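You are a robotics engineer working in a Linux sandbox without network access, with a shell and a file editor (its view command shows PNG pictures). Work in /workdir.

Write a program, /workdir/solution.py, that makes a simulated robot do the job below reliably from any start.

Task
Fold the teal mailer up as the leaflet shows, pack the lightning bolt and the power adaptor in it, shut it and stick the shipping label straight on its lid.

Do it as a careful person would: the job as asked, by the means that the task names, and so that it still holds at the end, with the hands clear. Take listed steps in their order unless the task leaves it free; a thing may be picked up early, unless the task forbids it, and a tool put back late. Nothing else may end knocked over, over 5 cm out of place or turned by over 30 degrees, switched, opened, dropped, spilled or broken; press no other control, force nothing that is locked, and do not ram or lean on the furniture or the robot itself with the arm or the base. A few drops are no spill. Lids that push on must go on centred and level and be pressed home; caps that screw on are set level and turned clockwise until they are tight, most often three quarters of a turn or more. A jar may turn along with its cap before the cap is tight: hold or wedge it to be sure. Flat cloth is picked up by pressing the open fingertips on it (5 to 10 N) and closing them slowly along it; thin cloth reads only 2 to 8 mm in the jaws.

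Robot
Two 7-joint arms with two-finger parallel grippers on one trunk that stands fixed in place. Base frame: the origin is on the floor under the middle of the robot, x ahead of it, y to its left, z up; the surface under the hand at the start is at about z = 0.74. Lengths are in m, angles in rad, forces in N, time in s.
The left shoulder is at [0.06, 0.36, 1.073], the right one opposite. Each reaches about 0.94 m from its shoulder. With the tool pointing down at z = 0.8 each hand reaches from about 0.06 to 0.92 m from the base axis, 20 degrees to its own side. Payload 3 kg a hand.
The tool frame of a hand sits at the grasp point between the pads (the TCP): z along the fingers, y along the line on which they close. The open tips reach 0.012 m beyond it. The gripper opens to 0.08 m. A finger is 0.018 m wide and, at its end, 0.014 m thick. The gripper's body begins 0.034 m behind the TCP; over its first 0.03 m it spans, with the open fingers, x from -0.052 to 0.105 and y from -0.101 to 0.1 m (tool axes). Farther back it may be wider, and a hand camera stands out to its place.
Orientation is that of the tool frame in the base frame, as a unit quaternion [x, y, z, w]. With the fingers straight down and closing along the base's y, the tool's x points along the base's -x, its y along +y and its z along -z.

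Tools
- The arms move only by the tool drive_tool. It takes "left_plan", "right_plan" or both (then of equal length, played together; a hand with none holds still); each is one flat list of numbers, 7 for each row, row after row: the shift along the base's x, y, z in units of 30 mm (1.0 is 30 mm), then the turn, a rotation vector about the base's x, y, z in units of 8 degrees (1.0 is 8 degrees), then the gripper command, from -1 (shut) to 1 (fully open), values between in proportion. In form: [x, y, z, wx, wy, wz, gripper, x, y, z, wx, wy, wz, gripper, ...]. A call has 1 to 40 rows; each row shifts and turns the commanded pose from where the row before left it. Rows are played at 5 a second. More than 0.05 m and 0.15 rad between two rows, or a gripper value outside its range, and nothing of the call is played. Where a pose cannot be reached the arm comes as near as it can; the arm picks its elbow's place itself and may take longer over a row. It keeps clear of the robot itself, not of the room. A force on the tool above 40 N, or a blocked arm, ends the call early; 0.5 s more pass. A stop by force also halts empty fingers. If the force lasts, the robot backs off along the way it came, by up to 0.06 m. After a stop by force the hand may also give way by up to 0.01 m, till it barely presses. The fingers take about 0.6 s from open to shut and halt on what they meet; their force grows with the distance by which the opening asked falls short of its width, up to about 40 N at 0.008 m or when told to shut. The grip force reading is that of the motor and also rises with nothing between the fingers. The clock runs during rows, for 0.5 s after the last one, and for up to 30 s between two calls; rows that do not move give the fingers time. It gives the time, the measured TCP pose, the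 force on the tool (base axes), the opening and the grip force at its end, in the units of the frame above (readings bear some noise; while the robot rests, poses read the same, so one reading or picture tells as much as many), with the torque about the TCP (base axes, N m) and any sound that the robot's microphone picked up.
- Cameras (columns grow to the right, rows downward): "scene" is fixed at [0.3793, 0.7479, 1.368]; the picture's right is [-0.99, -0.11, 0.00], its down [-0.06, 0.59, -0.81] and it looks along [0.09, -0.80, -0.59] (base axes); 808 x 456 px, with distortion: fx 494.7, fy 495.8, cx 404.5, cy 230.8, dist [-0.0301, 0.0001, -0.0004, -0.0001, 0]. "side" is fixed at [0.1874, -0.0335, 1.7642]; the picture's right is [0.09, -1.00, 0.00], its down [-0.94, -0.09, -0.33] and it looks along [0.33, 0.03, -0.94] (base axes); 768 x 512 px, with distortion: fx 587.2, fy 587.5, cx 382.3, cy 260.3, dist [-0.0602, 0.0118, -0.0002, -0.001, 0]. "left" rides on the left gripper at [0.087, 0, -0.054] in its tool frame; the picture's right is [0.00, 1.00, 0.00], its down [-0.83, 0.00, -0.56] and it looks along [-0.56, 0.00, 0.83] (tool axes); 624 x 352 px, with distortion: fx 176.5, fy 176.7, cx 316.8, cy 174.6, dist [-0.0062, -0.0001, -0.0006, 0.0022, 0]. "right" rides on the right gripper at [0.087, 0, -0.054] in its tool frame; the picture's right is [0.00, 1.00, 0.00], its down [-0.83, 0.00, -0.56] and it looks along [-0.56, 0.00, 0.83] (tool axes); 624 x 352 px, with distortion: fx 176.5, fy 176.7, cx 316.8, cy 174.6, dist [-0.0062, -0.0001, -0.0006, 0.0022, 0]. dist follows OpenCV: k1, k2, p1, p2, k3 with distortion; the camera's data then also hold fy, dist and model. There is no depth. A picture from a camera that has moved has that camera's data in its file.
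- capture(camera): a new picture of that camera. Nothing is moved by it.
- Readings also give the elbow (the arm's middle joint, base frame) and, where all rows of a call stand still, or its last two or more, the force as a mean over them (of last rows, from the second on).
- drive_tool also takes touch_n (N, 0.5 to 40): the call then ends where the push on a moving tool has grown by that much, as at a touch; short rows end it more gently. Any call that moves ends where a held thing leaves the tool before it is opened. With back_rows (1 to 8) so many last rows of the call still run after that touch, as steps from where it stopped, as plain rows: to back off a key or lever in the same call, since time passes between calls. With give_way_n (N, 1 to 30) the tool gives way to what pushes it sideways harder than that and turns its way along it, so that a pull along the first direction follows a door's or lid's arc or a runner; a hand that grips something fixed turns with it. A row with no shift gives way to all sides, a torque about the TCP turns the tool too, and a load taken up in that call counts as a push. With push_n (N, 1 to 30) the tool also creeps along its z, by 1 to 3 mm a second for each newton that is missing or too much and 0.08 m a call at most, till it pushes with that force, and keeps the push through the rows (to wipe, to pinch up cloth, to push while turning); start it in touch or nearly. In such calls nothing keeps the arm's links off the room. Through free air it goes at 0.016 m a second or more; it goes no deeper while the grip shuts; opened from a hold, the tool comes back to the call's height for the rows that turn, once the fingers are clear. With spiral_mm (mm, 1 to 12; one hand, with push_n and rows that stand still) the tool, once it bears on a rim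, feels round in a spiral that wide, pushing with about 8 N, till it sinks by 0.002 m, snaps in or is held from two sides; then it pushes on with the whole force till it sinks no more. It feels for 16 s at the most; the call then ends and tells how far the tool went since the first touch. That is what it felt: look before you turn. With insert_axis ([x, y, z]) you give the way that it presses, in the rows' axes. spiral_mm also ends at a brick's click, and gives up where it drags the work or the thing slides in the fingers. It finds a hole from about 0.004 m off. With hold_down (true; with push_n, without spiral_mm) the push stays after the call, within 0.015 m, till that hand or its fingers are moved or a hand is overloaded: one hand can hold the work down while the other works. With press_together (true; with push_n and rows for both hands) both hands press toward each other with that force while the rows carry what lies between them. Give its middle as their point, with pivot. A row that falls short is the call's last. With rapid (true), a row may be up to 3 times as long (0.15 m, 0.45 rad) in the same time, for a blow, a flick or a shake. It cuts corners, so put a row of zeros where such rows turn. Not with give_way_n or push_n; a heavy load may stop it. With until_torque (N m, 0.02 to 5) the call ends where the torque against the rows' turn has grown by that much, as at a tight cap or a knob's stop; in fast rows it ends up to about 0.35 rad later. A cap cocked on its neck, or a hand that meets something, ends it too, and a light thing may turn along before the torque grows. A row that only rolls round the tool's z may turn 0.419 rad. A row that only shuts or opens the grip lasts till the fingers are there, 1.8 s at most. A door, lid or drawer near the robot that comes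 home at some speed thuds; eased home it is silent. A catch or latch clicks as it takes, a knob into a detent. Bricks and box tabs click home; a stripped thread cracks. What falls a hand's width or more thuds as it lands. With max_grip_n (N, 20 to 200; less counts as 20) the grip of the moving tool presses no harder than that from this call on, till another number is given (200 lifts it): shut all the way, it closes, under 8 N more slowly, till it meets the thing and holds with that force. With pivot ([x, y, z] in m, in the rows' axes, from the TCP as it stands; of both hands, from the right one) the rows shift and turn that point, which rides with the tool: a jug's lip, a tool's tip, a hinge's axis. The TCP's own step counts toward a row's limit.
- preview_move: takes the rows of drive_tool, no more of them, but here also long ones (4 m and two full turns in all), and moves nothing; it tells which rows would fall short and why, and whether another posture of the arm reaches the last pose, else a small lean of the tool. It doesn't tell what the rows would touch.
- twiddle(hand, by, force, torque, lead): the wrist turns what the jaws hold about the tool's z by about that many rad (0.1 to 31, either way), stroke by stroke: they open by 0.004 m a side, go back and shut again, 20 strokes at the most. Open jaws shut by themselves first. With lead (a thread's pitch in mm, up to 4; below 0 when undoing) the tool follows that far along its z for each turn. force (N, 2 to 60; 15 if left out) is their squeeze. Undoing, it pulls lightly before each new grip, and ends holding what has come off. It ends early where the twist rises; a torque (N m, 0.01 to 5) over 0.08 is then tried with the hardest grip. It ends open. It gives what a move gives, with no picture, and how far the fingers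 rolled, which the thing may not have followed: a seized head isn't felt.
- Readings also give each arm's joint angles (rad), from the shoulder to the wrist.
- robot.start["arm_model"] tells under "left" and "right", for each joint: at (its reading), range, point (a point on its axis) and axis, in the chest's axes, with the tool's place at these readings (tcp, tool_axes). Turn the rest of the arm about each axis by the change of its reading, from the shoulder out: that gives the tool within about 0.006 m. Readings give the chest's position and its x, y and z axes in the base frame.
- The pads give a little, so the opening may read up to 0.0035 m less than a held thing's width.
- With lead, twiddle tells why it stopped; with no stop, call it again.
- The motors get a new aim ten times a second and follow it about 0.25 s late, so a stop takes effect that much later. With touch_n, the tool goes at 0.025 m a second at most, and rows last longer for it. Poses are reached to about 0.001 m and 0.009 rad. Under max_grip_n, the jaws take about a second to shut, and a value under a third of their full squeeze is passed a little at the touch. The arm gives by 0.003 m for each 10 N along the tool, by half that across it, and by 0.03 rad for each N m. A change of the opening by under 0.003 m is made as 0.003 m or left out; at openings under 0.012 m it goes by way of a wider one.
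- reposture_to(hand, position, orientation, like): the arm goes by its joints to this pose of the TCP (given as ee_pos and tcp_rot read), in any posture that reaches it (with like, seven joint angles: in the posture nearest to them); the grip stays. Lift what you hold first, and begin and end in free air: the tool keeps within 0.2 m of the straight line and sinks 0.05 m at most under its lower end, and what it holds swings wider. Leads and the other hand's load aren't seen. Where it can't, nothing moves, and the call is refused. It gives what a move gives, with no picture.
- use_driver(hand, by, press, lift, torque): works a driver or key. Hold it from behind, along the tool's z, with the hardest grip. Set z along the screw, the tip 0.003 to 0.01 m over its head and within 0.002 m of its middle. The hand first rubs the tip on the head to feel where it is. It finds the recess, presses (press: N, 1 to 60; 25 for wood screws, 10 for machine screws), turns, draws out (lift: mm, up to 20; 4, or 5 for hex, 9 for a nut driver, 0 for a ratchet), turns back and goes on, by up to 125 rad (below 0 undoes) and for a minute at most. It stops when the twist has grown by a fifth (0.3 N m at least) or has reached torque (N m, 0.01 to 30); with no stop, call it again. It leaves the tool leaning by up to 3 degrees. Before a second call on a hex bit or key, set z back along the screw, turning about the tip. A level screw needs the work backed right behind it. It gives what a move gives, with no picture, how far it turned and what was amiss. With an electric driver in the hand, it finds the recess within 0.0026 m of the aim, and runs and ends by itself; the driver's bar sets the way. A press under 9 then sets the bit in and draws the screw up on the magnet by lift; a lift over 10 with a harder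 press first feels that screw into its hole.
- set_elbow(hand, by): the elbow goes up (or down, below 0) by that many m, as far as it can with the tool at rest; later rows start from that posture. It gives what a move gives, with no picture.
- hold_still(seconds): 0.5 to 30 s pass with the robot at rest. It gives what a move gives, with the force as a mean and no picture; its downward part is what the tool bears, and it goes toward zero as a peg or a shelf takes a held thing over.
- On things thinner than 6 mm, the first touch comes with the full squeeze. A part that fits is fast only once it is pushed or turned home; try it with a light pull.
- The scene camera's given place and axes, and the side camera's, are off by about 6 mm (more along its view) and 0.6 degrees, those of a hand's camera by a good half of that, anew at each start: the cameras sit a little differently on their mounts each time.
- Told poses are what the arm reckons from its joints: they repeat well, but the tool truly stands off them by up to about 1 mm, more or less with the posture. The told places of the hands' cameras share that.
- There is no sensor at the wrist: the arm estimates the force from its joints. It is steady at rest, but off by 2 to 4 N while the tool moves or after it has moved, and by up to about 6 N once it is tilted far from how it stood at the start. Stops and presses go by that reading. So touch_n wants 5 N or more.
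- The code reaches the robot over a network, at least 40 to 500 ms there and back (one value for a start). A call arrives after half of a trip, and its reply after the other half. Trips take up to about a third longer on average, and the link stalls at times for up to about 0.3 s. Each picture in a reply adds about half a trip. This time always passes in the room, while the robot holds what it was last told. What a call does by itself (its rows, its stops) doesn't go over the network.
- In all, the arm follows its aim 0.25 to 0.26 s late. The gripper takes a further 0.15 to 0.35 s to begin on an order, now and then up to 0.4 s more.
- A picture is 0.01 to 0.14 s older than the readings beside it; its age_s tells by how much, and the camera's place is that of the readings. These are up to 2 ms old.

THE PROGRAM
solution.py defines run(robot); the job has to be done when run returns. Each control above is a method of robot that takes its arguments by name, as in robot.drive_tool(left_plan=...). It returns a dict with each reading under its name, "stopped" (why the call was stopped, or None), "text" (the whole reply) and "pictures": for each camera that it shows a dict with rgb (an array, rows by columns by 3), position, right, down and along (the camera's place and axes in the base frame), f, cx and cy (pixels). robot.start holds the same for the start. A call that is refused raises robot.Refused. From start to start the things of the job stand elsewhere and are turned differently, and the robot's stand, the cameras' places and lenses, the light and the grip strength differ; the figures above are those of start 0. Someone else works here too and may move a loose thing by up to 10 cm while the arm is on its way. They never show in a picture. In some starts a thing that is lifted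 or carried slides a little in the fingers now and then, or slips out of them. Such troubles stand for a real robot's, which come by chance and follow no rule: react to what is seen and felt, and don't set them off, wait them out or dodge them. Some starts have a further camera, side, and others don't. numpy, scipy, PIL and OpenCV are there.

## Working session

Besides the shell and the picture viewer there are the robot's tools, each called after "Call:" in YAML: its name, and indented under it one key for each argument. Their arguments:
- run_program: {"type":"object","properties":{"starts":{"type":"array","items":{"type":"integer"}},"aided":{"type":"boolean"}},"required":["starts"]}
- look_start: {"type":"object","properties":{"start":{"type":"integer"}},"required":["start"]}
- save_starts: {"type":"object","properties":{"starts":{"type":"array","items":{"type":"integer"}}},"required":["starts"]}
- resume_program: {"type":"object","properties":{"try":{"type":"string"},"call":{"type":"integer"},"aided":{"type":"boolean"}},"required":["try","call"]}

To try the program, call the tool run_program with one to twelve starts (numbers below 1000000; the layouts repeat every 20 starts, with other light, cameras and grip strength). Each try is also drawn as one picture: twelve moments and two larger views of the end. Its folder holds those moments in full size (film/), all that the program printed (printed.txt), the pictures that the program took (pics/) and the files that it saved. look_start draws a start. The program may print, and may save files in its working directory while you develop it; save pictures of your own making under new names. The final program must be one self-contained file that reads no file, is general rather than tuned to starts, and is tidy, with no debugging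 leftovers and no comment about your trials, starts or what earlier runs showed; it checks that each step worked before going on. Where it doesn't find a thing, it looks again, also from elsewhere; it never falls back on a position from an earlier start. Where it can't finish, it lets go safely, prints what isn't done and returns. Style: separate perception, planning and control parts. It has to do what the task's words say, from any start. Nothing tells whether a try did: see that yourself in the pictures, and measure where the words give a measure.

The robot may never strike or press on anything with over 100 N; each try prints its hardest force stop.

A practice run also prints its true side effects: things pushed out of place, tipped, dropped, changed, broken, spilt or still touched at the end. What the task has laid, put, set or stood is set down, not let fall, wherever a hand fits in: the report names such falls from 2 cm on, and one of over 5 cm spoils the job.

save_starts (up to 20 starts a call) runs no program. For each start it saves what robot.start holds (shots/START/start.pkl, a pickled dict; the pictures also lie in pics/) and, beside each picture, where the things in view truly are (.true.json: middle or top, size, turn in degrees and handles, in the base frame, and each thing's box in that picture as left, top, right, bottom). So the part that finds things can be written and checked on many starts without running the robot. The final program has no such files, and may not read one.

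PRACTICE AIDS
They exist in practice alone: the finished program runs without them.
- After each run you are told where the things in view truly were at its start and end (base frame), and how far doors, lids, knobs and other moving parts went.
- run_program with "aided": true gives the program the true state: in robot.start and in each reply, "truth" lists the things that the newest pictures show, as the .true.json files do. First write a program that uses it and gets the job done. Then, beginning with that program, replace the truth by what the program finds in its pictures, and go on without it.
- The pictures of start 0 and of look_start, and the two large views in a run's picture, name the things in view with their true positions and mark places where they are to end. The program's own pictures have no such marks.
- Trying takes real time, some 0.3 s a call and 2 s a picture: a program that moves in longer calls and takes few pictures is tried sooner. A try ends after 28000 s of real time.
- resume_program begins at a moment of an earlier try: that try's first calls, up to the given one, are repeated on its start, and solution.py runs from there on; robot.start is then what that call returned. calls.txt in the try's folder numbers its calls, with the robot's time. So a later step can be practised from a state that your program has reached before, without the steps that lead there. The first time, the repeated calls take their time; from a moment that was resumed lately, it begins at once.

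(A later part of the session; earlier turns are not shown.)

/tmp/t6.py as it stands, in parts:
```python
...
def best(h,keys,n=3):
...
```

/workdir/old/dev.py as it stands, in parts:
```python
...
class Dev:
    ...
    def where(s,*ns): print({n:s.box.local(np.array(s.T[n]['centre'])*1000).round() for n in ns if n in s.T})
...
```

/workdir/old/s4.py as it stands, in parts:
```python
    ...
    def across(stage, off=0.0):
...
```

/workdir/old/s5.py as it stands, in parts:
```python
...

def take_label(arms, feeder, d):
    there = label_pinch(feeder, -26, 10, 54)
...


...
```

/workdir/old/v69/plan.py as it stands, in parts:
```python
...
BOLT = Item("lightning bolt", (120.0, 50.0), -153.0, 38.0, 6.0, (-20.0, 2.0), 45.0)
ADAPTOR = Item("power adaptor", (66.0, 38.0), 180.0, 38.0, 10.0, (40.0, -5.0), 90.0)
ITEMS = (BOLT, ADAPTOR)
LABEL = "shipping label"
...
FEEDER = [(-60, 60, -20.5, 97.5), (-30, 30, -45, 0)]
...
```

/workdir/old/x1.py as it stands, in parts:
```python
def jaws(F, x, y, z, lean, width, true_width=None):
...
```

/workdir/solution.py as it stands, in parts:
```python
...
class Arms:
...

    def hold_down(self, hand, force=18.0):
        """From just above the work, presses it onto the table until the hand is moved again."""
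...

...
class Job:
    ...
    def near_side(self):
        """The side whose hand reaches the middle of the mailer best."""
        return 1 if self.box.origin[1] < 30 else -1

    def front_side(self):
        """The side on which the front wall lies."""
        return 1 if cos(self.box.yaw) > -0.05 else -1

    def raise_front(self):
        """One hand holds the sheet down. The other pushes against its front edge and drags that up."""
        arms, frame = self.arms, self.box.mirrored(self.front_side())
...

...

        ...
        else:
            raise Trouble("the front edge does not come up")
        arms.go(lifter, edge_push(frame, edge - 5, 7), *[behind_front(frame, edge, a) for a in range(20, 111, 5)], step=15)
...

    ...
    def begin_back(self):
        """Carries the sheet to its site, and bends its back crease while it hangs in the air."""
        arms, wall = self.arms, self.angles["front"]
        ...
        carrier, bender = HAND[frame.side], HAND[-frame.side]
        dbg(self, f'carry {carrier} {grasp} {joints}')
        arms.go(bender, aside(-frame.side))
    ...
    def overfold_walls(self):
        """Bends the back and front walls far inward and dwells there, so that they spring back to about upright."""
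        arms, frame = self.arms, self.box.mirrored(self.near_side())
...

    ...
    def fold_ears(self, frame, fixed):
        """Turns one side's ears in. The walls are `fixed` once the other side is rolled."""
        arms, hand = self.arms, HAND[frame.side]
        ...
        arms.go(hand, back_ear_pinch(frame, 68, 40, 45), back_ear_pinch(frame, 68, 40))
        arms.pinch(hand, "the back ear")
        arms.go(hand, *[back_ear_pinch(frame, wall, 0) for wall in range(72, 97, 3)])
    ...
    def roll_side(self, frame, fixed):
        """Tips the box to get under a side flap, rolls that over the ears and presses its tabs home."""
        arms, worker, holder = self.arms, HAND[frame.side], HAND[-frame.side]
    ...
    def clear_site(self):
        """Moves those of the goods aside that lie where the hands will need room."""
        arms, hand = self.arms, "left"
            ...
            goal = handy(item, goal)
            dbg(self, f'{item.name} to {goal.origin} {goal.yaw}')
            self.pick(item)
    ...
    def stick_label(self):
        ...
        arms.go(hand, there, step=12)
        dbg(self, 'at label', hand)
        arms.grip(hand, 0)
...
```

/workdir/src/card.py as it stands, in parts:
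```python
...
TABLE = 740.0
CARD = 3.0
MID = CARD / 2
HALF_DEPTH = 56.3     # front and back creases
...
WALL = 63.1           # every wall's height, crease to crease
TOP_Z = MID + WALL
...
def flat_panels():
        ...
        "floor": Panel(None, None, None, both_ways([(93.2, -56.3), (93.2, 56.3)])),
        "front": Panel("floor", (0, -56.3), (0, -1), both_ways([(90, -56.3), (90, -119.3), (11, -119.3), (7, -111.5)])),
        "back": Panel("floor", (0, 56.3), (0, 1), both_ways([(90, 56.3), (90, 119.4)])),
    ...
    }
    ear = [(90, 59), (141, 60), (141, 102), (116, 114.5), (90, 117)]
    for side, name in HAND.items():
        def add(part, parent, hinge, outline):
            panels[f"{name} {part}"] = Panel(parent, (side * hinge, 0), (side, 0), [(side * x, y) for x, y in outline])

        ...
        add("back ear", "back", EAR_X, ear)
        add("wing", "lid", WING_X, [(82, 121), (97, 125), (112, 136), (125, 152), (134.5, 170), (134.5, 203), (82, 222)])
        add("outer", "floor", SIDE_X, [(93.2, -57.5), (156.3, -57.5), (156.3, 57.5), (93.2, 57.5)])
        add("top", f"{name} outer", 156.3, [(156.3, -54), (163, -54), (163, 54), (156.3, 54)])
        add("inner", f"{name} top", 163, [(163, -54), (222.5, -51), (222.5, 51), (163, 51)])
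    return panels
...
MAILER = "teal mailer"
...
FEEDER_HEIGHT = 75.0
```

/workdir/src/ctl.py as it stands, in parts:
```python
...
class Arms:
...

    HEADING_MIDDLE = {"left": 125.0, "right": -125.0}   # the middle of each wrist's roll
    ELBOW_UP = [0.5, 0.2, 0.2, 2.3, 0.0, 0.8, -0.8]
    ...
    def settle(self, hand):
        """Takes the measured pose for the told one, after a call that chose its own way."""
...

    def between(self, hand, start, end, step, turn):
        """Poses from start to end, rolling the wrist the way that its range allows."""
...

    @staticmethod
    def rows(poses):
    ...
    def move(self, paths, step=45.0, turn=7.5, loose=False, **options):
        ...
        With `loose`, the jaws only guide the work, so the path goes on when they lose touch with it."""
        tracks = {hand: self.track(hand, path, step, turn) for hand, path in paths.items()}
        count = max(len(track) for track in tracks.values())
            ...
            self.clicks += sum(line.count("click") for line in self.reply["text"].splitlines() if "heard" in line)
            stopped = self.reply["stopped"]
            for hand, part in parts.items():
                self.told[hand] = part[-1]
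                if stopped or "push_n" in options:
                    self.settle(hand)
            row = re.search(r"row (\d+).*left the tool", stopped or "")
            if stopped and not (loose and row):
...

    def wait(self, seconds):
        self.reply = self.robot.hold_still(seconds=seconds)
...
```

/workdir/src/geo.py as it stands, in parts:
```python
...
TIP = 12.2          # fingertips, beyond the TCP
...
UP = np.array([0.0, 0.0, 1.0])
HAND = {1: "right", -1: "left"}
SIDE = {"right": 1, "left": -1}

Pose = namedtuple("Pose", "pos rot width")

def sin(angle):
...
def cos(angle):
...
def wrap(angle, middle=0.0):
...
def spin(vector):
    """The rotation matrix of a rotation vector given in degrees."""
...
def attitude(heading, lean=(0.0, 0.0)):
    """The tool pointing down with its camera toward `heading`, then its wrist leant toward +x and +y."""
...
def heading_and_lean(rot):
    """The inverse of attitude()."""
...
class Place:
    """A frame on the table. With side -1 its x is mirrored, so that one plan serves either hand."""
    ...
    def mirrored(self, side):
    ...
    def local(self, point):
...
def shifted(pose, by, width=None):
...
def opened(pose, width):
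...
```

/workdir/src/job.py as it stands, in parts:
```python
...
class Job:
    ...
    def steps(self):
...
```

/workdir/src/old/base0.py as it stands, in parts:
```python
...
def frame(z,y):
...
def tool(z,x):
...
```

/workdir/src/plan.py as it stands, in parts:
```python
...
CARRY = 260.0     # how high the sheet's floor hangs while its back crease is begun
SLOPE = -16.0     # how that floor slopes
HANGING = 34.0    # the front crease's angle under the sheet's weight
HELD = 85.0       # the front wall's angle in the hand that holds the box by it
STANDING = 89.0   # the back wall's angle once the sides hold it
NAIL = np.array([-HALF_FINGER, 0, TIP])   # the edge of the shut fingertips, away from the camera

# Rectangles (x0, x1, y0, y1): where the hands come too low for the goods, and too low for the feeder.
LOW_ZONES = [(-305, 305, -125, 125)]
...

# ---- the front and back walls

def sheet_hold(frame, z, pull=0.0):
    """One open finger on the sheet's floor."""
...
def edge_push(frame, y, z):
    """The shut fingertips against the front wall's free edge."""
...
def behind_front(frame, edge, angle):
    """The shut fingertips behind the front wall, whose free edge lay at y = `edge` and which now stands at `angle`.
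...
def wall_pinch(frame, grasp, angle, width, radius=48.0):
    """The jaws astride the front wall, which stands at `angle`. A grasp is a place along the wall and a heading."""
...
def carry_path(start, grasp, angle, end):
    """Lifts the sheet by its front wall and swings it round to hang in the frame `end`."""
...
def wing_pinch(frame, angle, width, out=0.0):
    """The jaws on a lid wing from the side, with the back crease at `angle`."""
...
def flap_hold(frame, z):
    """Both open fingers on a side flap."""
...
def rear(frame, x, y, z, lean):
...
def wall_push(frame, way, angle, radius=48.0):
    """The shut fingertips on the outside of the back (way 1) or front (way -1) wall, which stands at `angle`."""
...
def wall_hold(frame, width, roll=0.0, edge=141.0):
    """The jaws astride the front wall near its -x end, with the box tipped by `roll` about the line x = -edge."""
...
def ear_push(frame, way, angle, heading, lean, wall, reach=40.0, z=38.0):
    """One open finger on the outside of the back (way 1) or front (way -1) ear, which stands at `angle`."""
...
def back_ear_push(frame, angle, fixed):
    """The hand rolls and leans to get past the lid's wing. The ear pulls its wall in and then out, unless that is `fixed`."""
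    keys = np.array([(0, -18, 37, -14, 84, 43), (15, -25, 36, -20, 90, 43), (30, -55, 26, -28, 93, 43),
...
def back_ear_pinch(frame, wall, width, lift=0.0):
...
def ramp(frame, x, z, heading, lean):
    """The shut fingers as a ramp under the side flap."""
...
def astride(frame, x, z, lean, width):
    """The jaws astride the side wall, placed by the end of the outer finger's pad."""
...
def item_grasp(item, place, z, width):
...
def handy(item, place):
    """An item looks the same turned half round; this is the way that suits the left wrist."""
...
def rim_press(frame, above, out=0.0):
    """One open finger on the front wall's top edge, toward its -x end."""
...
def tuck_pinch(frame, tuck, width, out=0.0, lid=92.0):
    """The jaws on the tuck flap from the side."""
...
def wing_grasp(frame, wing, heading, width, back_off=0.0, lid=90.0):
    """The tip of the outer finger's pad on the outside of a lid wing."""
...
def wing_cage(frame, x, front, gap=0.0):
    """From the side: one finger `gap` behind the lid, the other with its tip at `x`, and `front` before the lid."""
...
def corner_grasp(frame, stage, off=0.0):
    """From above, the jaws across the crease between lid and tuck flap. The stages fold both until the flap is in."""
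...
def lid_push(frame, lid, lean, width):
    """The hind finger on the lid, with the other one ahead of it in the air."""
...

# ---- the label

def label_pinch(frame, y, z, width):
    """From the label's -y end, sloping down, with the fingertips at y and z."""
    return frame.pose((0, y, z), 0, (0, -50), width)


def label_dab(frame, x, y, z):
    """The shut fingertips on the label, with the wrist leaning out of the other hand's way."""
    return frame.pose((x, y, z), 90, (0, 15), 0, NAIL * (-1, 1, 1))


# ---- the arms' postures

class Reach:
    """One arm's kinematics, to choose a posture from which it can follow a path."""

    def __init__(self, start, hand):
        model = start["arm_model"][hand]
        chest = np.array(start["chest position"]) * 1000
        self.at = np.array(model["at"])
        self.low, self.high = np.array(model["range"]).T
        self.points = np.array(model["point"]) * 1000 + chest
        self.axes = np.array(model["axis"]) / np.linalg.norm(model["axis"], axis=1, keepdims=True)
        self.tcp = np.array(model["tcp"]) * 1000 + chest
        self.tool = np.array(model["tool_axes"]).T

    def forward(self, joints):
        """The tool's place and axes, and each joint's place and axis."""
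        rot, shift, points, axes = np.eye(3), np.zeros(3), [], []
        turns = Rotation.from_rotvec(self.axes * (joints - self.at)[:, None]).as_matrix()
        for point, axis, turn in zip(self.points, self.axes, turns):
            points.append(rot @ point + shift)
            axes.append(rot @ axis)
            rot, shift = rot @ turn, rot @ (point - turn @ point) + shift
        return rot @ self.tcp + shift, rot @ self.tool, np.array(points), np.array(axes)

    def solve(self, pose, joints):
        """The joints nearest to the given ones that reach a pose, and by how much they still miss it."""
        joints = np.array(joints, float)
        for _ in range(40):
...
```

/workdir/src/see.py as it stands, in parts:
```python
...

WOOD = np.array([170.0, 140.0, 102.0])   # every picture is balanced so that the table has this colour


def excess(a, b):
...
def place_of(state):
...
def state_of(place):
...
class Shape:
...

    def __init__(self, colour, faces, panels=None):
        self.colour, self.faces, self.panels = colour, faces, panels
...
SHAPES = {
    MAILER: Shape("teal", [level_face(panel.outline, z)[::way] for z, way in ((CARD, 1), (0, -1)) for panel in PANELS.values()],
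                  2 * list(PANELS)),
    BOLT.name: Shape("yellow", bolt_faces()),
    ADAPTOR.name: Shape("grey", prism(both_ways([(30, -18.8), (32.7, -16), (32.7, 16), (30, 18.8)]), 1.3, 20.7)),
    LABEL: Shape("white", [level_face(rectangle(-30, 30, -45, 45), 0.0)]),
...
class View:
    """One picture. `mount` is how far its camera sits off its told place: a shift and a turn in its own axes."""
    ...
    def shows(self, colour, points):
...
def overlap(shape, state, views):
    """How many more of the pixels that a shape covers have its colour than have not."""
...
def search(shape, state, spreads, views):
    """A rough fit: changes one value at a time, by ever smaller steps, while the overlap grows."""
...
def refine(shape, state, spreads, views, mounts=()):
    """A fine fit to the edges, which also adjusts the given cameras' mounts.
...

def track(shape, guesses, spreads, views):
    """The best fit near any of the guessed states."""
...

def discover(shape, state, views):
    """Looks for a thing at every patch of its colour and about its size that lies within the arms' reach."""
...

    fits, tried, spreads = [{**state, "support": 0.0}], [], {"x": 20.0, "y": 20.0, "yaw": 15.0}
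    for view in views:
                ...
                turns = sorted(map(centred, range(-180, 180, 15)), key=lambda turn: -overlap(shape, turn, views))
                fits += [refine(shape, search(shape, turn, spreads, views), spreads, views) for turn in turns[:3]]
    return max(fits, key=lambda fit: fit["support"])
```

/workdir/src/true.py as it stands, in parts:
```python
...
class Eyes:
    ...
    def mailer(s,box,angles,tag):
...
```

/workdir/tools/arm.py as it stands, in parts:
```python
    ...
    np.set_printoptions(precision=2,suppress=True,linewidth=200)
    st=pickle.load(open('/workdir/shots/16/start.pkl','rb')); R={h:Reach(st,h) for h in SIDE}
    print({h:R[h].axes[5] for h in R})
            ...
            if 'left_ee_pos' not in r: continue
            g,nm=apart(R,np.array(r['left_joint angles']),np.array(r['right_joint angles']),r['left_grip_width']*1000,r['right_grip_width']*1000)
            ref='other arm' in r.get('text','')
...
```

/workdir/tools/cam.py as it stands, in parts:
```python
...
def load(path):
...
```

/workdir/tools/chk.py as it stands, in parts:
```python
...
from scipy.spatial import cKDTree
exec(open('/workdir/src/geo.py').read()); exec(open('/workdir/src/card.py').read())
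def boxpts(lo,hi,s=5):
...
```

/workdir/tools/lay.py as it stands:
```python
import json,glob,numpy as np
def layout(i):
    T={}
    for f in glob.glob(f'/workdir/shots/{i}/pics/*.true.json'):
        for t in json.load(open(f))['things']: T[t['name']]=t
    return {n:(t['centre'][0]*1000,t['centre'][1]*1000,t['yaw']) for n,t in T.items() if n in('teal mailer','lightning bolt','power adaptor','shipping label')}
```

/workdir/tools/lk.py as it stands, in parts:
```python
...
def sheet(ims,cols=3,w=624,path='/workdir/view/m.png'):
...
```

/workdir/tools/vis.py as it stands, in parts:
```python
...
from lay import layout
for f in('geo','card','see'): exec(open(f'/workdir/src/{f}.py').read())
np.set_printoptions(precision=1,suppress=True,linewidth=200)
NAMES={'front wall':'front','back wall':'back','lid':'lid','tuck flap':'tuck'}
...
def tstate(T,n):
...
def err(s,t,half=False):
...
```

```bash
cd /workdir; python3 - <<'E'
c=open('src/card.py').read()
c=c.replace("(11, -119.3), (7, -111.5)","(10.5, -119.3), (6, -110)").replace("[(163, -54), (222.5, -51), (222.5, 51), (163, 51)]","[(163, -53.5), (222.7, -50.7), (222.7, 50.7), (163, 53.5)]")
c=c.replace("(125, 152), (134.5, 170), (134.5, 203)","(125, 152), (135.2, 169), (135.2, 203)").replace("[(90, 59), (141, 60), (141, 102), (116, 114.5), (90, 117)]","[(90, 59), (141.3, 60), (141.3, 101.5), (116, 115), (90, 117)]")
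open('src/card.py','w').write(c)
E
cat > /tmp/b.py <<'E'
exec(open('/workdir/tools/vis.py').read())
def side(n): return {f'{n} {p}':90 for p in('front ear','back ear','outer','top','inner')}
EXP={'front':{'front':60},'back':{'back':57},'walls':{'front':82,'back':79},'left side':{**side('left'),'front':87,'back':87},'right side':{**side('right'),'front':89,'back':89},
 'left flaps':{'tuck':67,'left wing':54},'right flap':{'right wing':54},'wings':{'left wing':93,'right wing':93},'shut':{'lid':91,'tuck':89}}
ims=[]
for run in('069_start19','069_start12','069_start10','069_start17','069_start0'):
    L,M,A,s=calib(run,1); print(run)
    for l in L[2:]:
        if l['tag'].split(' ')[0] not in('after','hover'): continue
        V=[View(l['pics'][h],M[h]) for h in SIDE]; t=tstate(l['truth'],MAILER); t0=time.time(); sp=dict(x=30,y=30,yaw=8); G=[s]
        if l['tag']!='hover':
            e=EXP.get(l['tag'][6:],{}); sp.update({k:20 for k in e}); G=[{**s,**e}]
            if l['tag']=='after back': G[0].update(x=t['x']+5,y=t['y']-5,yaw=-88)
            if s.get('back',0)>30: sp.update(lid=8,tuck=12,**{'left wing':12,'right wing':12})
        s=track(SHAPES[MAILER],G,sp,V)
        print(' ',l['tag'],err(s,t),*[f"{''.join(w[0] for w in k.split())}={s.get(k,0):.0f}/{t[k]:.0f}" for k in NAMES.values() if k in t and abs(s.get(k,0)-t[k])>2.5],f'{time.time()-t0:.1f}s')
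        if run=='069_start19' and l['tag'] in('after walls','after left side','after left flaps','after wings'): ims+=[overlay(v,SHAPES[MAILER],s) for v in V]
sheet(ims,4,480)
E
python3 /tmp/b.py
```

```text
069_start19
  after clear (-1.4,-1.4, 0.5|0.99) 0.1s
  hover (-1.5,-0.8, 0.4|0.94) 0.1s
  after front (-1.3,-1.3,-0.4|0.75) 0.2s
  hover (-0.6,-0.9,-0.4|0.74) 0.2s
  after back (-1.1,-0.6, 0.1|0.99) 0.0s
  hover (-0.9, 1.2, 0.2|0.79) 0.1s
  after walls (-1.2,-0.5, 0.0|0.98) 0.1s
  hover (-0.3, 0.6, 0.6|0.68) 0.1s
  after left side (-0.8,-0.8, 0.6|0.96) lfe=84/90 lt=94/89 0.1s
  hover (-1.0,-1.6, 0.6|0.74) lfe=84/90 lt=94/89 0.2s
  after right side (-1.8,-0.4,-0.1|0.96) lfe=84/90 lt=94/88 rbe=84/90 0.1s
  after bolt (-1.9,-0.4,-0.2|0.95) lfe=84/90 lt=94/88 rbe=84/90 0.1s
  after adaptor (-1.1,-0.9, 0.3|0.94) lfe=84/90 lt=94/88 rbe=84/90 0.1s
  hover (-1.2, 1.4, 0.5|0.72) lfe=84/90 lt=94/88 rbe=84/90 0.2s
  after left flaps (-1.4,-0.2, 0.0|0.89) b=88/90 l=7/2 lfe=84/90 lt=94/88 rbe=84/90 0.1s
  hover (-1.4,-0.6,-0.3|0.69) b=88/90 l=7/2 lfe=84/90 lt=94/88 rbe=84/90 0.2s
  after right flap (-1.4,-0.2,-0.1|0.85) b=88/90 l=7/2 lfe=84/90 lt=94/88 lw=59/53 rbe=84/90 0.1s
  after wings (-0.5,-0.6,-0.2|0.85) b=88/90 l=6/2 lfe=84/90 lt=94/88 rbe=84/90 rw=94/88 0.1s
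  after shut (-2.1,-1.0, 0.5|0.87) b=88/91 l=86/92 lfe=84/90 lt=94/87 rbe=84/90 rw=94/89 0.1s
069_start12
  hover (-0.8,-0.2,-0.3|0.93) 0.1s
  after front (-0.4,-0.8,-0.5|0.77) 0.2s
  hover (-0.3,-2.1,-0.4|0.74) 0.2s
  after back ( 0.1,-0.4, 0.1|1.00) 0.1s
  hover ( 0.4, 0.6, 0.3|0.80) 0.1s
  after walls (-0.8,-0.5, 0.1|0.98) lbe=0/-3 rbe=0/-3 0.1s
  hover (-1.2,-0.5,-0.1|0.77) lbe=0/-3 rbe=0/-3 0.2s
069_start10
069_start17
  after clear ( 0.3, 1.0,-0.1|0.99) 0.1s
  hover ( 0.8, 0.9,-0.2|0.95) 0.1s
  after front ( 0.3, 0.8, 0.1|0.99) 0.1s
  hover ( 1.8, 3.8, 0.1|0.67) 0.2s
  after back ( 0.4, 0.8,-0.0|0.97) 0.1s
  hover ( 0.6, 0.2, 0.0|0.84) 0.1s
  after walls ( 0.3, 0.9, 0.4|0.98) 0.1s
  hover ( 1.0, 2.5, 0.8|0.78) 0.2s
069_start0
  after clear (-1.2,-0.9,-0.4|0.99) 0.0s
  hover (-1.1,-0.6,-0.3|0.92) 0.1s
  after front (-1.9,-1.7,-0.5|0.96) 0.0s
  hover (-3.0,-4.3,-0.4|0.75) 0.1s
```

View /workdir/view/m.png

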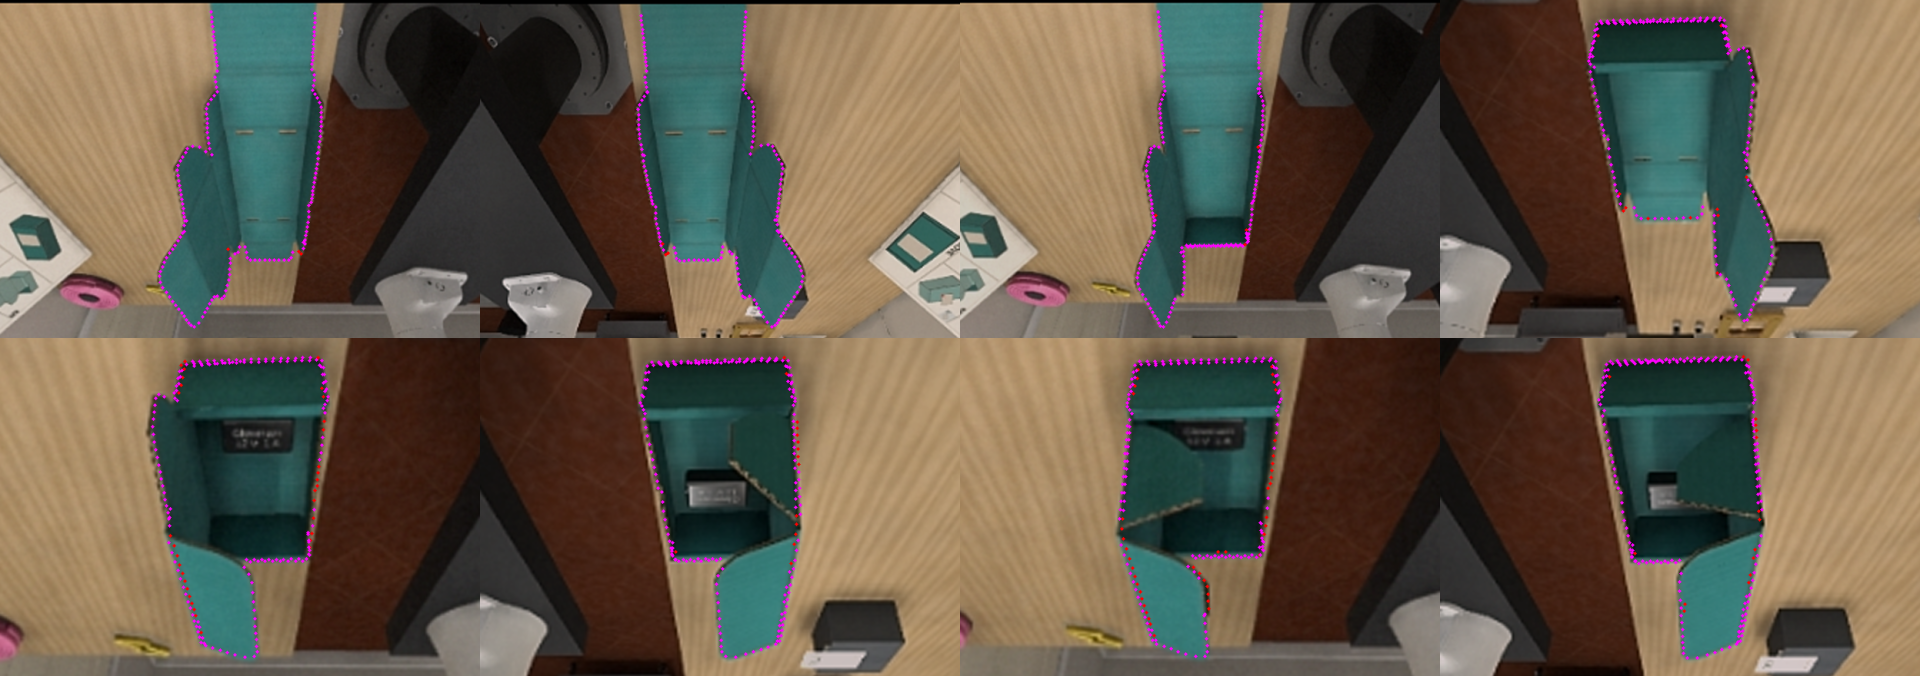

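```bash
cd /workdir; python3 - <<'E'
import re
# ---------- perception
s=open('src/see.py').read()
a=s.index('def track(shape'); b=s.index('def discover')
s=s[:a]+'''def best_fit(shape, guesses, spreads, views):
    """The best fit near any of the guessed states."""
    starts = [*guesses, *(search(shape, guess, spreads, views) for guess in guesses)]
    return max((refine(shape, start, spreads, views) for start in starts), key=lambda fit: overlap(shape, fit, views))


'''+s[b:]
s=s.replace('''fits, tried, spreads = [{**state, "support": 0.0}], [], {"x": 20.0, "y": 20.0, "yaw": 15.0}''','''fits, tried = [{**state, "support": 0.0}], []''').replace("search(shape, turn, spreads, views), spreads, views)","search(shape, turn, ON_TABLE, views), ON_TABLE, views)")
s=s.replace('''has this colour
''','''has this colour
ON_TABLE = {"x": 30.0, "y": 30.0, "yaw": 10.0}   # how far a thing on the table may be off a guess
''')
s+='''

def toward_feeder(label, views):
    """The label's state, turned half round if need be so that its +y end lies on the feeder."""
    return max((label, {**label, "yaw": label["yaw"] + 180}), key=lambda state: overlap(SHAPES["feeder"], state, views))


def bare(points, views):
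    """Which points of the table show nothing but table in some view."""
    return np.any([view.shows("wood", points) for view in views], axis=0)


def table_edge(views):
    """The x of the table's near edge."""
    xs = np.arange(100.0, 650.0, 2.0)
    lines = [bare(np.c_[xs, np.full((len(xs), 2), (y, TABLE))], views) for y in range(-400, 401, 40)]
    return float(np.percentile([xs[np.argmax(np.convolve(line, np.ones(6), "valid"))] for line in lines], 25))


class Eyes:
    """The hands' cameras."""

    def __init__(self, robot):
        self.robot = robot
        self.mounts = {hand: np.zeros(6) for hand in SIDE}

    def views(self, *hands):
        self.robot.hold_still(seconds=0.5)
        return [View(self.robot.capture(camera=hand)["pictures"][hand], self.mounts[hand]) for hand in hands or SIDE]

    def calibrate(self, sheet, views):
        """Finds how the cameras sit on their mounts, from views of the flat sheet. Returns the sheet's state."""
        for mount in self.mounts.values():
            mount[:] = 0
        for _ in range(2):
            sheet = refine(SHAPES[MAILER], sheet, ON_TABLE, views, self.mounts.values())
        return sheet

'''
open('src/see.py','w').write(s)

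# ---------- geometry
g=open('src/geo.py').read()
g=g.rstrip('\n')+'''


def backed(pose, by):
    """A pose drawn back along its tool."""
    return shifted(pose, -by * pose.rot[:, 2])


def raised(pose, height):
    """A pose lifted to at least a height."""
    return shifted(pose, max(0.0, height - pose.pos[2]) * UP)


def between(hand, start, end, step, turn):
    """Poses from start to end, rolling the wrist the way that its range allows."""
    (h0, lean0), (h1, lean1) = heading_and_lean(start.rot), heading_and_lean(end.rot)
    h0, h1 = wrap(h0, MIDDLE_HEADING[hand]), wrap(h1, MIDDLE_HEADING[hand])
    if abs(wrap(h1 - h0)) < 20:
        h1 = h0 + wrap(h1 - h0)
    angle = np.hypot(h1 - h0, np.linalg.norm(lean1 - lean0))
    count = max(1, int(np.ceil(max(np.linalg.norm(end.pos - start.pos) / step, angle / turn) - 1e-6)))
    return [Pose(start.pos + (end.pos - start.pos) * t,
                 attitude(h0 + (h1 - h0) * t, lean0 + (lean1 - lean0) * t),
                 start.width + (end.width - start.width) * t)
            for t in np.arange(1, count + 1) / count]


def stepped(hand, path, step, turn):
    """A path cut into short steps. A number in the path sets the step length from there on."""
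    poses = [path[0]]
    for item in path[1:]:
        if isinstance(item, Pose):
            poses += between(hand, poses[-1], item, step, turn)
        else:
            step = item
    return poses

'''
g=g.replace('''SIDE = {"right": 1, "left": -1}
''','''SIDE = {"right": 1, "left": -1}
MIDDLE_HEADING = {"left": 125.0, "right": -125.0}   # the middle of each wrist's roll
''')
open('src/geo.py','w').write(g)

# ---------- planning
p=open('src/plan.py').read()
a=p.index('# Rectangles (x0'); b=p.index('# ---- the front and back walls')
p=p[:a]+'''# Rectangles (x0, x1, y0, y1) that the card and the hands need, lower than the goods are tall or than the feeder is.
SHEET = [(-227, 227, -58, 58), (-141, 141, -120, 120), (-135, 135, 120, 222), (-78, 78, 222, 285)]
FRONT_LOW = [(-95, 95, -200, -110)]
FRONT_TALL = [(-75, 130, -170, -90), (5, 50, -245, -90), (-65, 105, -205, -90)]
FLAPS = [(-230, 230, -85, 60), (-150, 150, -160, 200)]
LEFT_LOW = [(-345, 230, -125, 135)]
RIGHT_LOW = [(-200, 345, -125, 135)]
RIGHT_TALL = [(-400, 400, -40, 20), (-330, 330, -125, 120), (-275, 275, -200, 220)]
BOX_TALL = [(-140, 140, -120, 120)]

Sites = namedtuple("Sites", "laying left right home")


def watch(side, over, out=185.0, height=330.0, lean=22.0):
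    """Beside a point on the table, with the camera looking down and across."""
    return Place((*over[:2], TABLE), -90, side).pose((out, 0, height), 0, (lean, 0), 0, tip=(0, 0, 0))


def lookout(side, number=0):
    """High over the table, with the camera looking down and ahead."""
    x, y = ((390, 230), (520, 400), (580, 160))[number]
    return Pose(np.array([x, -side * y, TABLE + 350]), attitude(180), 0.0)


def aside(side, of):
    return Pose(np.array([420.0, of[1] - side * 480.0, TABLE + 340]), attitude(-side * 90), 0.0)


# ---- room to work

def grid(place, rectangles, pitch=15.0):
    """Points that cover rectangles of a frame."""
    def span(low, high):
        return np.linspace(low, high, 2 + int((high - low) / pitch))

    return place.point([(x, y, 0) for x0, x1, y0, y1 in rectangles for x in span(x0, x1) for y in span(y0, y1)])


def footprint(item, place, margin=0.0):
    x, y = np.array(item.size) / 2 + margin
    return grid(place, [(-x, x, -y, y)], 10.0)


def gap(points, zones):
    """The least distance from points to zones, each a frame and its rectangles."""
    return min(np.hypot(x - np.clip(x, x0, x1), y - np.clip(y, y0, y1)).min()
               for place, rectangles in zones for x, y in [place.local(points)[:, :2].T] for x0, x1, y0, y1 in rectangles)


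def choose_sites(edge, label):
    """Where to work on the mailer: square to the robot, on the table, and just clear of the feeder."""
    def clear(x, rectangles):
        places = [Place((x, 10 + y, TABLE), -90) for y in sorted(range(-250, 290, 10), key=abs)]
        return max(places, key=lambda place: min(gap(feeder, [(place, rectangles)]), 12))

    feeder, x = grid(label, FEEDER), max(475, edge + 75)
    return Sites(clear(min(x, edge + 215), FLAPS), clear(x, FLAPS), clear(x, RIGHT_TALL), clear(x, BOX_TALL))


def room_for_front(sheet, label, edge):
    """The nearest place for the flat sheet at which a hand has room to get at its front edge."""
    feeder = grid(label, FEEDER)
    shifts = sorted(((x, y, 0) for x in range(-60, 41, 10) for y in range(-200, 201, 10)), key=np.linalg.norm)
    for place in (Place(sheet.origin + shift, sheet.yaw) for shift in shifts):
        on_table = place.origin[0] >= min(sheet.origin[0], edge + 200)
        behind = grid(place, SHEET, 60)[:, 0].max() > max(edge + 465, grid(sheet, SHEET, 60)[:, 0].max())
        if on_table and not behind and gap(feeder, [(place, FRONT_TALL)]) > 8 and (gap(feeder, [(place, SHEET)]) > 8 or not any(place.origin - sheet.origin)):
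            return place
    return sheet


def busy_zones(sites, sheet):
    """Where the goods must not lie."""
    return [(sheet, FRONT_LOW + SHEET), (sites.laying, FLAPS), (sites.left, LEFT_LOW), (sites.right, RIGHT_LOW)]


def waiting_places(item, zones, box):
    """Places for an item outside the zones, the nearest to the box first."""
    spots = sorted(((x, y, TABLE) for x in range(340, 800, 20) for y in range(100, 600, 20)),
                   key=lambda spot: np.linalg.norm(spot - box.point((-300, 170, 0))))
    places = (Place(spot, yaw) for spot in spots if gap(np.array([spot]), zones) > 40 for yaw in (0, -45, -90, 45))
    return (place for place in places if gap(footprint(item, place), zones) > 20)


'''+p[b:]
a=p.index('# ---- the label')
p=p[:a]+'''# ---- the label

def label_pinch(frame, y, z, width, heading):
    """From the label's -y end, sloping down, with the fingertips at y and z."""
    return frame.pose((0, y, z), heading, (0, -50), width)


def label_path(feeder, spot, heading):
    """In turn: the ways to the label, off its backing, over the lid, down onto that, and off the label."""
    def path(frame, width, *points):
        return [label_pinch(frame, y, z, width, heading) for y, z in points]

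    return (path(feeder, 54, (-10, 210), (-30, 130), (-60, 42), (-26, 12)),
            path(feeder, 0, (-20, 28), (-8, 53), (0, 78), (0, 110)),
            path(spot, 0, (-8, 110), (-8, 62)),
            path(spot, 0, (-8, 54), (-12, 48), (-19, 36), (-24, 24), (-26, 17)),
            path(spot, 10, (-24, 21), (-44, 21), (-64, 25), (-70, 60)))


def label_dab(frame, x, y, z):
    """The shut fingertips on the label, with the wrist leaning out of the other hand's way."""
    return frame.pose((x, y, z), 90, (0, 15), 0, NAIL * (-1, 1, 1))


# ---- the arms' postures

ELBOW_OUT = np.array([-1.3, 1.35, 1.9, 2.4, -1.0, 1.3, -0.5])    # leaves room between the arms
ELBOW_UP = np.array([0.5, 0.2, 0.2, 2.3, 0.0, 0.8, -0.8])
ELBOW_WIDE = np.array([-0.9, 1.0, 2.0, 2.8, -1.7, 1.5, 0.5])     # lets the tool lean toward the trunk, close to it


class Reach:
    """One arm's kinematics, to choose a posture from which it can follow a path."""

    def __init__(self, start, hand):
        model = start["arm_model"][hand]
        chest = np.array(start["chest position"]) * 1000
        self.hand = hand
        self.at = np.array(model["at"])
        self.low, self.high = np.array(model["range"]).T
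        self.points = np.array(model["point"]) * 1000 + chest
        self.axes = np.array(model["axis"]) / np.linalg.norm(model["axis"], axis=1, keepdims=True)
        self.tcp = np.array(model["tcp"]) * 1000 + chest
        self.tool = np.array(model["tool_axes"]).T

    def forward(self, joints):
        """The tool's place and axes, each joint's place, and the Jacobian."""
        rot, shift, points, axes = np.eye(3), np.zeros(3), [], []
        for point, axis, angle in zip(self.points, self.axes, np.degrees(joints - self.at)):
            points.append(rot @ point + shift)
            axes.append(rot @ axis)
            turn = spin(axis * angle)
            rot, shift = rot @ turn, rot @ (point - turn @ point) + shift
        pos = rot @ self.tcp + shift
        return pos, rot @ self.tool, np.array(points), np.hstack([np.cross(axes, (pos - points) / 300), axes]).T

    def solve(self, pose, joints):
        """The joints nearest to the given ones that reach a pose, and their ease: below 0 if they miss it."""
        for _ in range(25):
            pos, rot, _, jacobian = self.forward(joints)
            error = np.r_[(pose.pos - pos) / 300, Rotation.from_matrix(pose.rot @ rot.T).as_rotvec()]
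            if np.abs(error).max() < 2e-3:
                room = np.clip(np.minimum(joints - self.low, self.high - joints) / 0.4, 0, 1)
                return joints, np.linalg.svd(jacobian * room, compute_uv=False)[-1]
            change = jacobian.T @ np.linalg.solve(jacobian @ jacobian.T + 1e-3 * np.eye(6), error)
            joints = np.clip(joints + change / max(1, np.abs(change).max() / 0.3), self.low, self.high)
        return joints, -np.abs(error).max()

    def swivel(self, joints):
        """How far the elbow stands out from straight up, round the line from shoulder to wrist."""
        points = self.forward(joints)[2]
        line = (points[4] - points[0]) / np.linalg.norm(points[4] - points[0])
        up, elbow = UP - line * line[2], points[3] - points[0]
        return np.degrees(np.arctan2(SIDE[self.hand] * elbow @ np.cross(line, up), elbow @ up))

    def follow(self, path, joints):
        """The joints at a path's end, and the least ease on the way. An elbow turned in or down counts against it."""
        least = np.inf
        for pose in stepped(self.hand, path, 50.0, 12.0):
            joints, ease = self.solve(pose, joints)
            least = min(least, ease - 0.01 * max(0, abs(self.swivel(joints) - 45) - 65))
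            if least < -0.05:
                break
        return joints, least

    def postures(self, path, swivel=75.0):
        """Ratings and joints at a path's first pose, the best for following that path first."""
        seeds = np.random.default_rng(0).uniform(self.low, self.high, (60, 7)) * (0.8, 0.8, 0.8, 0, 0.8, 0.6, 0.8) + (0, 0, 0, 2.3, 0, 0, 0)
        rated = []
        for seed in (ELBOW_OUT, ELBOW_UP, ELBOW_WIDE, *seeds):
            joints, ease = self.solve(path[0], seed)
            if ease > 0.05 and all(np.abs(joints - other).max() > 0.25 for _, other in rated):
                rated.append((min(self.follow(path, joints)[1], 0.2) - 0.001 * abs(self.swivel(joints) - swivel), joints))
        return sorted(rated, key=lambda pair: -pair[0])

'''
open('src/plan.py','w').write(p)

# ---------- control
c=open('src/ctl.py').read()
a=c.index('    HEADING_MIDDLE'); b=c.index('    def __init__')
c=c[:a]+c[b:]
a=c.index('    def between('); b=c.index('    @staticmethod')
c=c[:a]+c[b:]
c=c.replace("self.track(hand, path, step, turn)","stepped(hand, [self.told[hand], *path], step, turn)")
c=c.replace('''                if stopped or "push_n" in options:
                    self.settle(hand)
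''','''                if stopped or short or "push_n" in options:
                    self.settle(hand)
            if short:
                return "an arm fell short of its pose"
''').replace('''            stopped = self.reply["stopped"]
''','''            stopped, short = self.reply["stopped"], "out of reach" in self.reply["text"]
''')
c=c.replace('''    def wait(self''','''    def wait(self''')
open('src/ctl.py','w').write(c.rstrip('\n')+'\n\n')
E
python3 - <<'E'
import pickle,glob,re,collections
C=collections.Counter()
for d in sorted(glob.glob('/workdir/runs/06*')):
    try: L=pickle.load(open(d+'/log.pkl','rb'))
    except Exception: continue
    for n,k,r in L:
        for l in r.get('text','').split('\n'):
            if l and not l.startswith(('left_','right_','chest','clock')): C[re.sub(r'-?[\d.]+','#',l)[:230]]+=1
for k,v in C.most_common(30): print(v,k)
E
```

```text
447 left joints allow a turn about the tool's z of: [#, #]
423 right joints allow a turn about the tool's z of: [#, #]
353 taken
308 stops so far: #, the hardest at # N
7 stopped in row # (right hand): the force on the tool changed by as much as was asked; the commanded pose now lies on the row's line, as far along as the tool got
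5 stopped in row # (left hand): the force on the tool passed its limit at # N (the readings are from after the stop); the commanded pose is now the measured one
5 right hand out of reach, approached as far as the arm can: row # (row #: the arm would meet the other arm; short by # m and # rad)
5 stopped in row # (left hand): the force on the tool changed by as much as was asked; the commanded pose now lies on the row's line, as far along as the tool got
5 left hand out of reach, approached as far as the arm can: row # (row #: the arm would meet the other arm; short by # m and # rad)
2 left hand out of reach, approached as far as the arm can: row # (row #: the arm would meet the robot's body; short by # m and # rad)
2 heard: click, click
2 stopped in row # (right hand): the force on the tool passed its limit at # N (the readings are from after the stop); the commanded pose is now the measured one
1 stopped in row # (right hand): the held thing left the tool; the commanded pose is now the measured one
1 right hand out of reach, approached as far as the arm can: row # (row #: joint #, # at its end (# is at the shoulder); short by # m and # rad)
1 left hand out of reach, approached as far as the arm can: row # (row #: joint #, # at its end (# is at the shoulder); short by # m and # rad)
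1 left hand out of reach, approached as far as the arm can: row # (row #: joint # at its end (# is at the shoulder); short by # m and # rad)
```

```bash
cd /workdir; cat > src/ctl.py <<'E'

# ======================================================================================
# Control: the arms
# ======================================================================================

class Trouble(Exception):
    """A step did not go as planned."""


class Arms:
    """Plays lists of poses, and keeps the pose that each hand was last told."""

    def __init__(self, robot):
        self.robot = robot
        self.reply = robot.start
        self.reach = {hand: Reach(robot.start, hand) for hand in SIDE}
        self.told = {hand: self.measured(hand) for hand in SIDE}
        self.clicks = 0

    def measured(self, hand):
        return Pose(np.array(self.reply[hand + "_ee_pos"]) * 1000,
                    Rotation.from_quat(self.reply[hand + "_tcp_rot"]).as_matrix(),
                    min(self.reply[hand + "_grip_width"] * 1000, 80.0))

    def force(self, hand):
        return np.array(self.reply[hand + "_contact_force"])

    def joints(self, hand):
        return np.array(self.reply[hand + "_joint angles"])

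    def settle(self, hand):
        """Takes the measured pose for the told one, after a call that chose its own way."""
        self.told[hand] = opened(self.measured(hand), self.told[hand].width)

    def astray(self, hand):
        there, told = self.measured(hand), self.told[hand]
        return np.linalg.norm(there.pos - told.pos) > 14 or Rotation.from_matrix(there.rot @ told.rot.T).magnitude() > 0.1

    @staticmethod
    def rows(poses):
        rows = []
        for a, b in zip(poses, poses[1:]):
            turn = np.degrees(Rotation.from_matrix(b.rot @ a.rot.T).as_rotvec())
            rows += [*(b.pos - a.pos) / 30, *turn / 8, np.clip(b.width / 40 - 1, -1, 1)]
        return [float(value) for value in rows]

    def move(self, paths, step=45.0, turn=7.5, loose=False, **options):
        """Plays a path for one hand or for both, and returns why it did not get to the end, or None.

        With `loose`, the jaws only guide the work, so the path goes on when they lose touch with it."""
        tracks = {hand: stepped(hand, [self.told[hand], *path], step, turn) for hand, path in paths.items()}
        count = max(len(track) for track in tracks.values())
        for track in tracks.values():
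            track += [track[-1]] * (count - len(track))
        done = 0
        while done < count - 1:
            parts = {hand: [self.told[hand]] + track[done + 1:done + 41] for hand, track in tracks.items()}
            self.reply = self.robot.drive_tool(**{hand + "_plan": self.rows(part) for hand, part in parts.items()}, **options)
            text, stopped = self.reply["text"], self.reply["stopped"]
            self.clicks += sum(line.count("click") for line in text.splitlines() if "heard" in line)
            self.told.update({hand: part[-1] for hand, part in parts.items()})
            if not stopped and "push_n" not in options and any(map(self.astray, parts)):
                stopped = "a hand fell short of its pose"
            for hand in parts:
                if stopped or "push_n" in options or hand + " hand out of reach" in text:
                    self.settle(hand)
            row = re.search(r"row (\d+).*left the tool", stopped or "")
            if stopped and not (loose and row):
                return stopped
            done += max(1, int(row.group(1)) - 1) if stopped else 40
        return None

    def go_both(self, paths, **options):
        """Plays paths that have to run through."""
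        stopped = self.move(paths, **options)
        if stopped:
            raise Trouble(stopped.split(";")[0])

    def go(self, hand, *path, **options):
        self.go_both({hand: path}, **options)

    def wait(self, seconds):
        self.reply = self.robot.hold_still(seconds=seconds)

    def bring(self, goals):
        """Takes hands to poses high in the air, each into the posture nearest to the joints given with it."""
        paths, flights = {}, {}
        for hand, (pose, like) in goals.items():
            reach, here = self.reach[hand], self.told[hand]
            wanted = reach.solve(pose, like)[0]
            path = [raised(here, TABLE + 260), pose]
            joints, ease = reach.follow([here, *path], self.joints(hand))
            if ease < 0.05 or np.abs(joints - wanted).max() > 0.4:
                path, flights[hand] = [opened(raised(here, TABLE + 320), pose.width)], (pose, wanted)
            paths[hand] = path
        self.move(paths)
        for hand, (pose, wanted) in flights.items():
            self.reply = self.robot.reposture_to(hand=hand, position=(pose.pos / 1000).tolist(), like=wanted.tolist(),
                                                 orientation=Rotation.from_matrix(pose.rot).as_quat().tolist())
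            self.settle(hand)
        short = {hand: [pose] for hand, (pose, _) in goals.items() if np.linalg.norm(self.told[hand].pos - pose.pos) > 10}
        if short:
            self.go_both(short)

    def ready(self, paths, choice=0, swivel=75.0):
        """Brings hands to the starts of their paths, in postures from which they can follow them."""
        goals = {}
        for hand, path in paths.items():
            rated = self.reach[hand].postures(path, swivel)
            if not rated:
                raise Trouble(f"the {hand} arm cannot get there")
            good = [joints for rating, joints in rated if rating > 0] or [rated[0][1]]
            goals[hand] = path[0], good[choice % len(good)]
        self.bring(goals)

    def grip(self, hand, width):
        """Sets the opening, and returns what it then reads."""
        self.move({hand: [opened(self.told[hand], width)] * 2})
        return self.measured(hand).width

    def pinch(self, hand, what):
        if not 1.5 < self.grip(hand, 0) < 5:
            raise Trouble(what + " is not between the jaws")

    def touch(self, hand, by):
        """Feels along `by`, and tells whether the tool met something."""
        return bool(self.move({hand: [shifted(self.told[hand], by)]}, step=1.0, touch_n=5))

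    def press(self, hand, force, rows=6, width=None):
        """Pushes along the tool with a steady force, while the jaws go to `width`."""
        pose = self.told[hand] if width is None else opened(self.told[hand], width)
        self.move({hand: [pose] * rows}, push_n=force, loose=True)

    def hold_down(self, hand, force=18.0):
        """From just above the work, presses it onto the table until the hand is moved again."""
        for _ in range(3):
            stopped = self.move({hand: [self.told[hand]] * 8}, push_n=force, hold_down=True, insert_axis=[0, 0, -1])
            if not stopped and self.force(hand)[2] > force / 2:
                return
        raise Trouble(f"the {hand} hand finds nothing to press on")

    def let_up(self, hand, by=25.0):
        self.move({hand: [shifted(self.told[hand], by * UP)] * 2}, step=6.0, loose=True)
        self.settle(hand)

    def withdraw(self):
        """Lets go with both hands, and draws them back the way they point."""
        for hand in SIDE:
            self.settle(hand)
        for hand in SIDE:
            if self.told[hand].pos[2] < TABLE + 250:
                self.move({hand: [opened(backed(self.told[hand], 2), min(80, self.measured(hand).width + 12))] * 4}, loose=True)
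                self.move({hand: [backed(self.told[hand], 30), 40.0, backed(self.told[hand], 100)]}, step=10, loose=True)

E
cat > src/job.py <<'E'

# ======================================================================================
# Control: the job
# ======================================================================================

# A step is tried until `done` holds. `expect` gives the creases that it should leave.
Step = namedtuple("Step", "name act expect done")
ATTEMPTS = 5
SEEN = 0.55   # the least support for a fit to be trusted


def rolled(name):
    return {f"{name} {part}": 90.0 for part in ("front ear", "back ear", "outer", "top", "inner")}


class Job:
    def __init__(self, robot):
        self.arms = Arms(robot)
        self.eyes = Eyes(robot)
        self.troubles = (Trouble, robot.Refused)
        self.mailer = {"z": TABLE}   # its state, as last seen
        self.places = {}             # the goods and the label
        self.packed = set()
        self.locked = set()          # the sides whose tabs have clicked home
        self.labelled = False
        self.edge = self.sites = None
        self.attempt = 0

    @property
    def box(self):
        return place_of(self.mailer)

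    def crease(self, name):
        return self.mailer.get(name, 0.0)

    # ---- looking

    def overview(self, number=0):
        self.arms.bring({hand: (lookout(side, number), self.arms.joints(hand)) for side, hand in HAND.items()})
        return self.eyes.views()

    def find(self, name, state, views=None):
        """Searches the whole table for a thing, from one lookout after another."""
        for number in range(3):
            views = views if views and number == 0 else self.overview(number)
            found = discover(SHAPES[name], state, views)
            dbg(self, f'find {name} {number}', est=(name, found))
            if found["support"] > (0.4 if name == MAILER and not self.sites else SEEN):
                return toward_feeder(found, views) if name == LABEL else found
        raise Trouble(f"the {name} is nowhere to be seen")

    def locate(self, item, views=None):
        self.places[item.name] = place_of(self.find(item.name, {"z": TABLE}, views))

    def survey(self):
        """Calibrates the cameras on the flat sheet, finds the things, and chooses where to work."""
        overview = self.overview()
        self.mailer = self.find(MAILER, {"z": TABLE}, overview)
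        self.stand_back()
        views = overview + self.eyes.views()
        self.arms.go_both({hand: [watch(side, self.box.origin, 120, 140, 10)] for side, hand in HAND.items()})
        self.mailer = self.eyes.calibrate(self.mailer, views + self.eyes.views())
        dbg(self, f'calibrated {self.eyes.mounts}', est=(MAILER, self.mailer))
        if self.mailer["support"] < 0.8:
            raise Trouble("the views of the sheet do not agree")
        for item in ITEMS:
            self.locate(item, overview)
        self.places[LABEL] = place_of(self.find(LABEL, {"z": TABLE + FEEDER_HEIGHT}, overview))
        self.edge = table_edge(overview)
        self.sites = choose_sites(self.edge, self.places[LABEL])
        dbg(self, f'edge {self.edge} sites {[site.origin[:2] for site in self.sites]}')

    def watching(self, hand):
        return watch(SIDE[hand], self.box.origin)

    def stand_back(self, left=ELBOW_OUT, right=ELBOW_OUT):
        self.arms.bring({"left": (self.watching("left"), left), "right": (self.watching("right"), right)})

    def look(self, expect=None):
        """Measures the mailer from both sides, and also from the front if its wings are in question."""
        expect = expect or {}
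        spreads = {**ON_TABLE, **dict.fromkeys(expect, 20.0)}
        if self.crease("back") > 30:
            spreads = {"front": 3.0, "back": 3.0, "lid": 3.0, "tuck": 8.0, **spreads}
        self.stand_back()
        views = self.eyes.views()
        if "left wing" in expect or "right wing" in expect:
            views += self.overview()
        guesses = [{**self.mailer, **expect}] + [self.mailer] * bool(expect)
        fit = best_fit(SHAPES[MAILER], guesses, spreads, views)
        dbg(self, 'look', est=(MAILER, fit))
        if fit["support"] < SEEN:
            self.mailer = self.find(MAILER, self.mailer)
            self.stand_back()
            fit = best_fit(SHAPES[MAILER], [self.mailer, {**self.mailer, **expect}], spreads, self.eyes.views())
        self.mailer = {**fit, **{name: angle for side in self.locked for name, angle in rolled(HAND[side]).items()}}

    def confirm(self):
        """A last look before the hands touch the mailer."""
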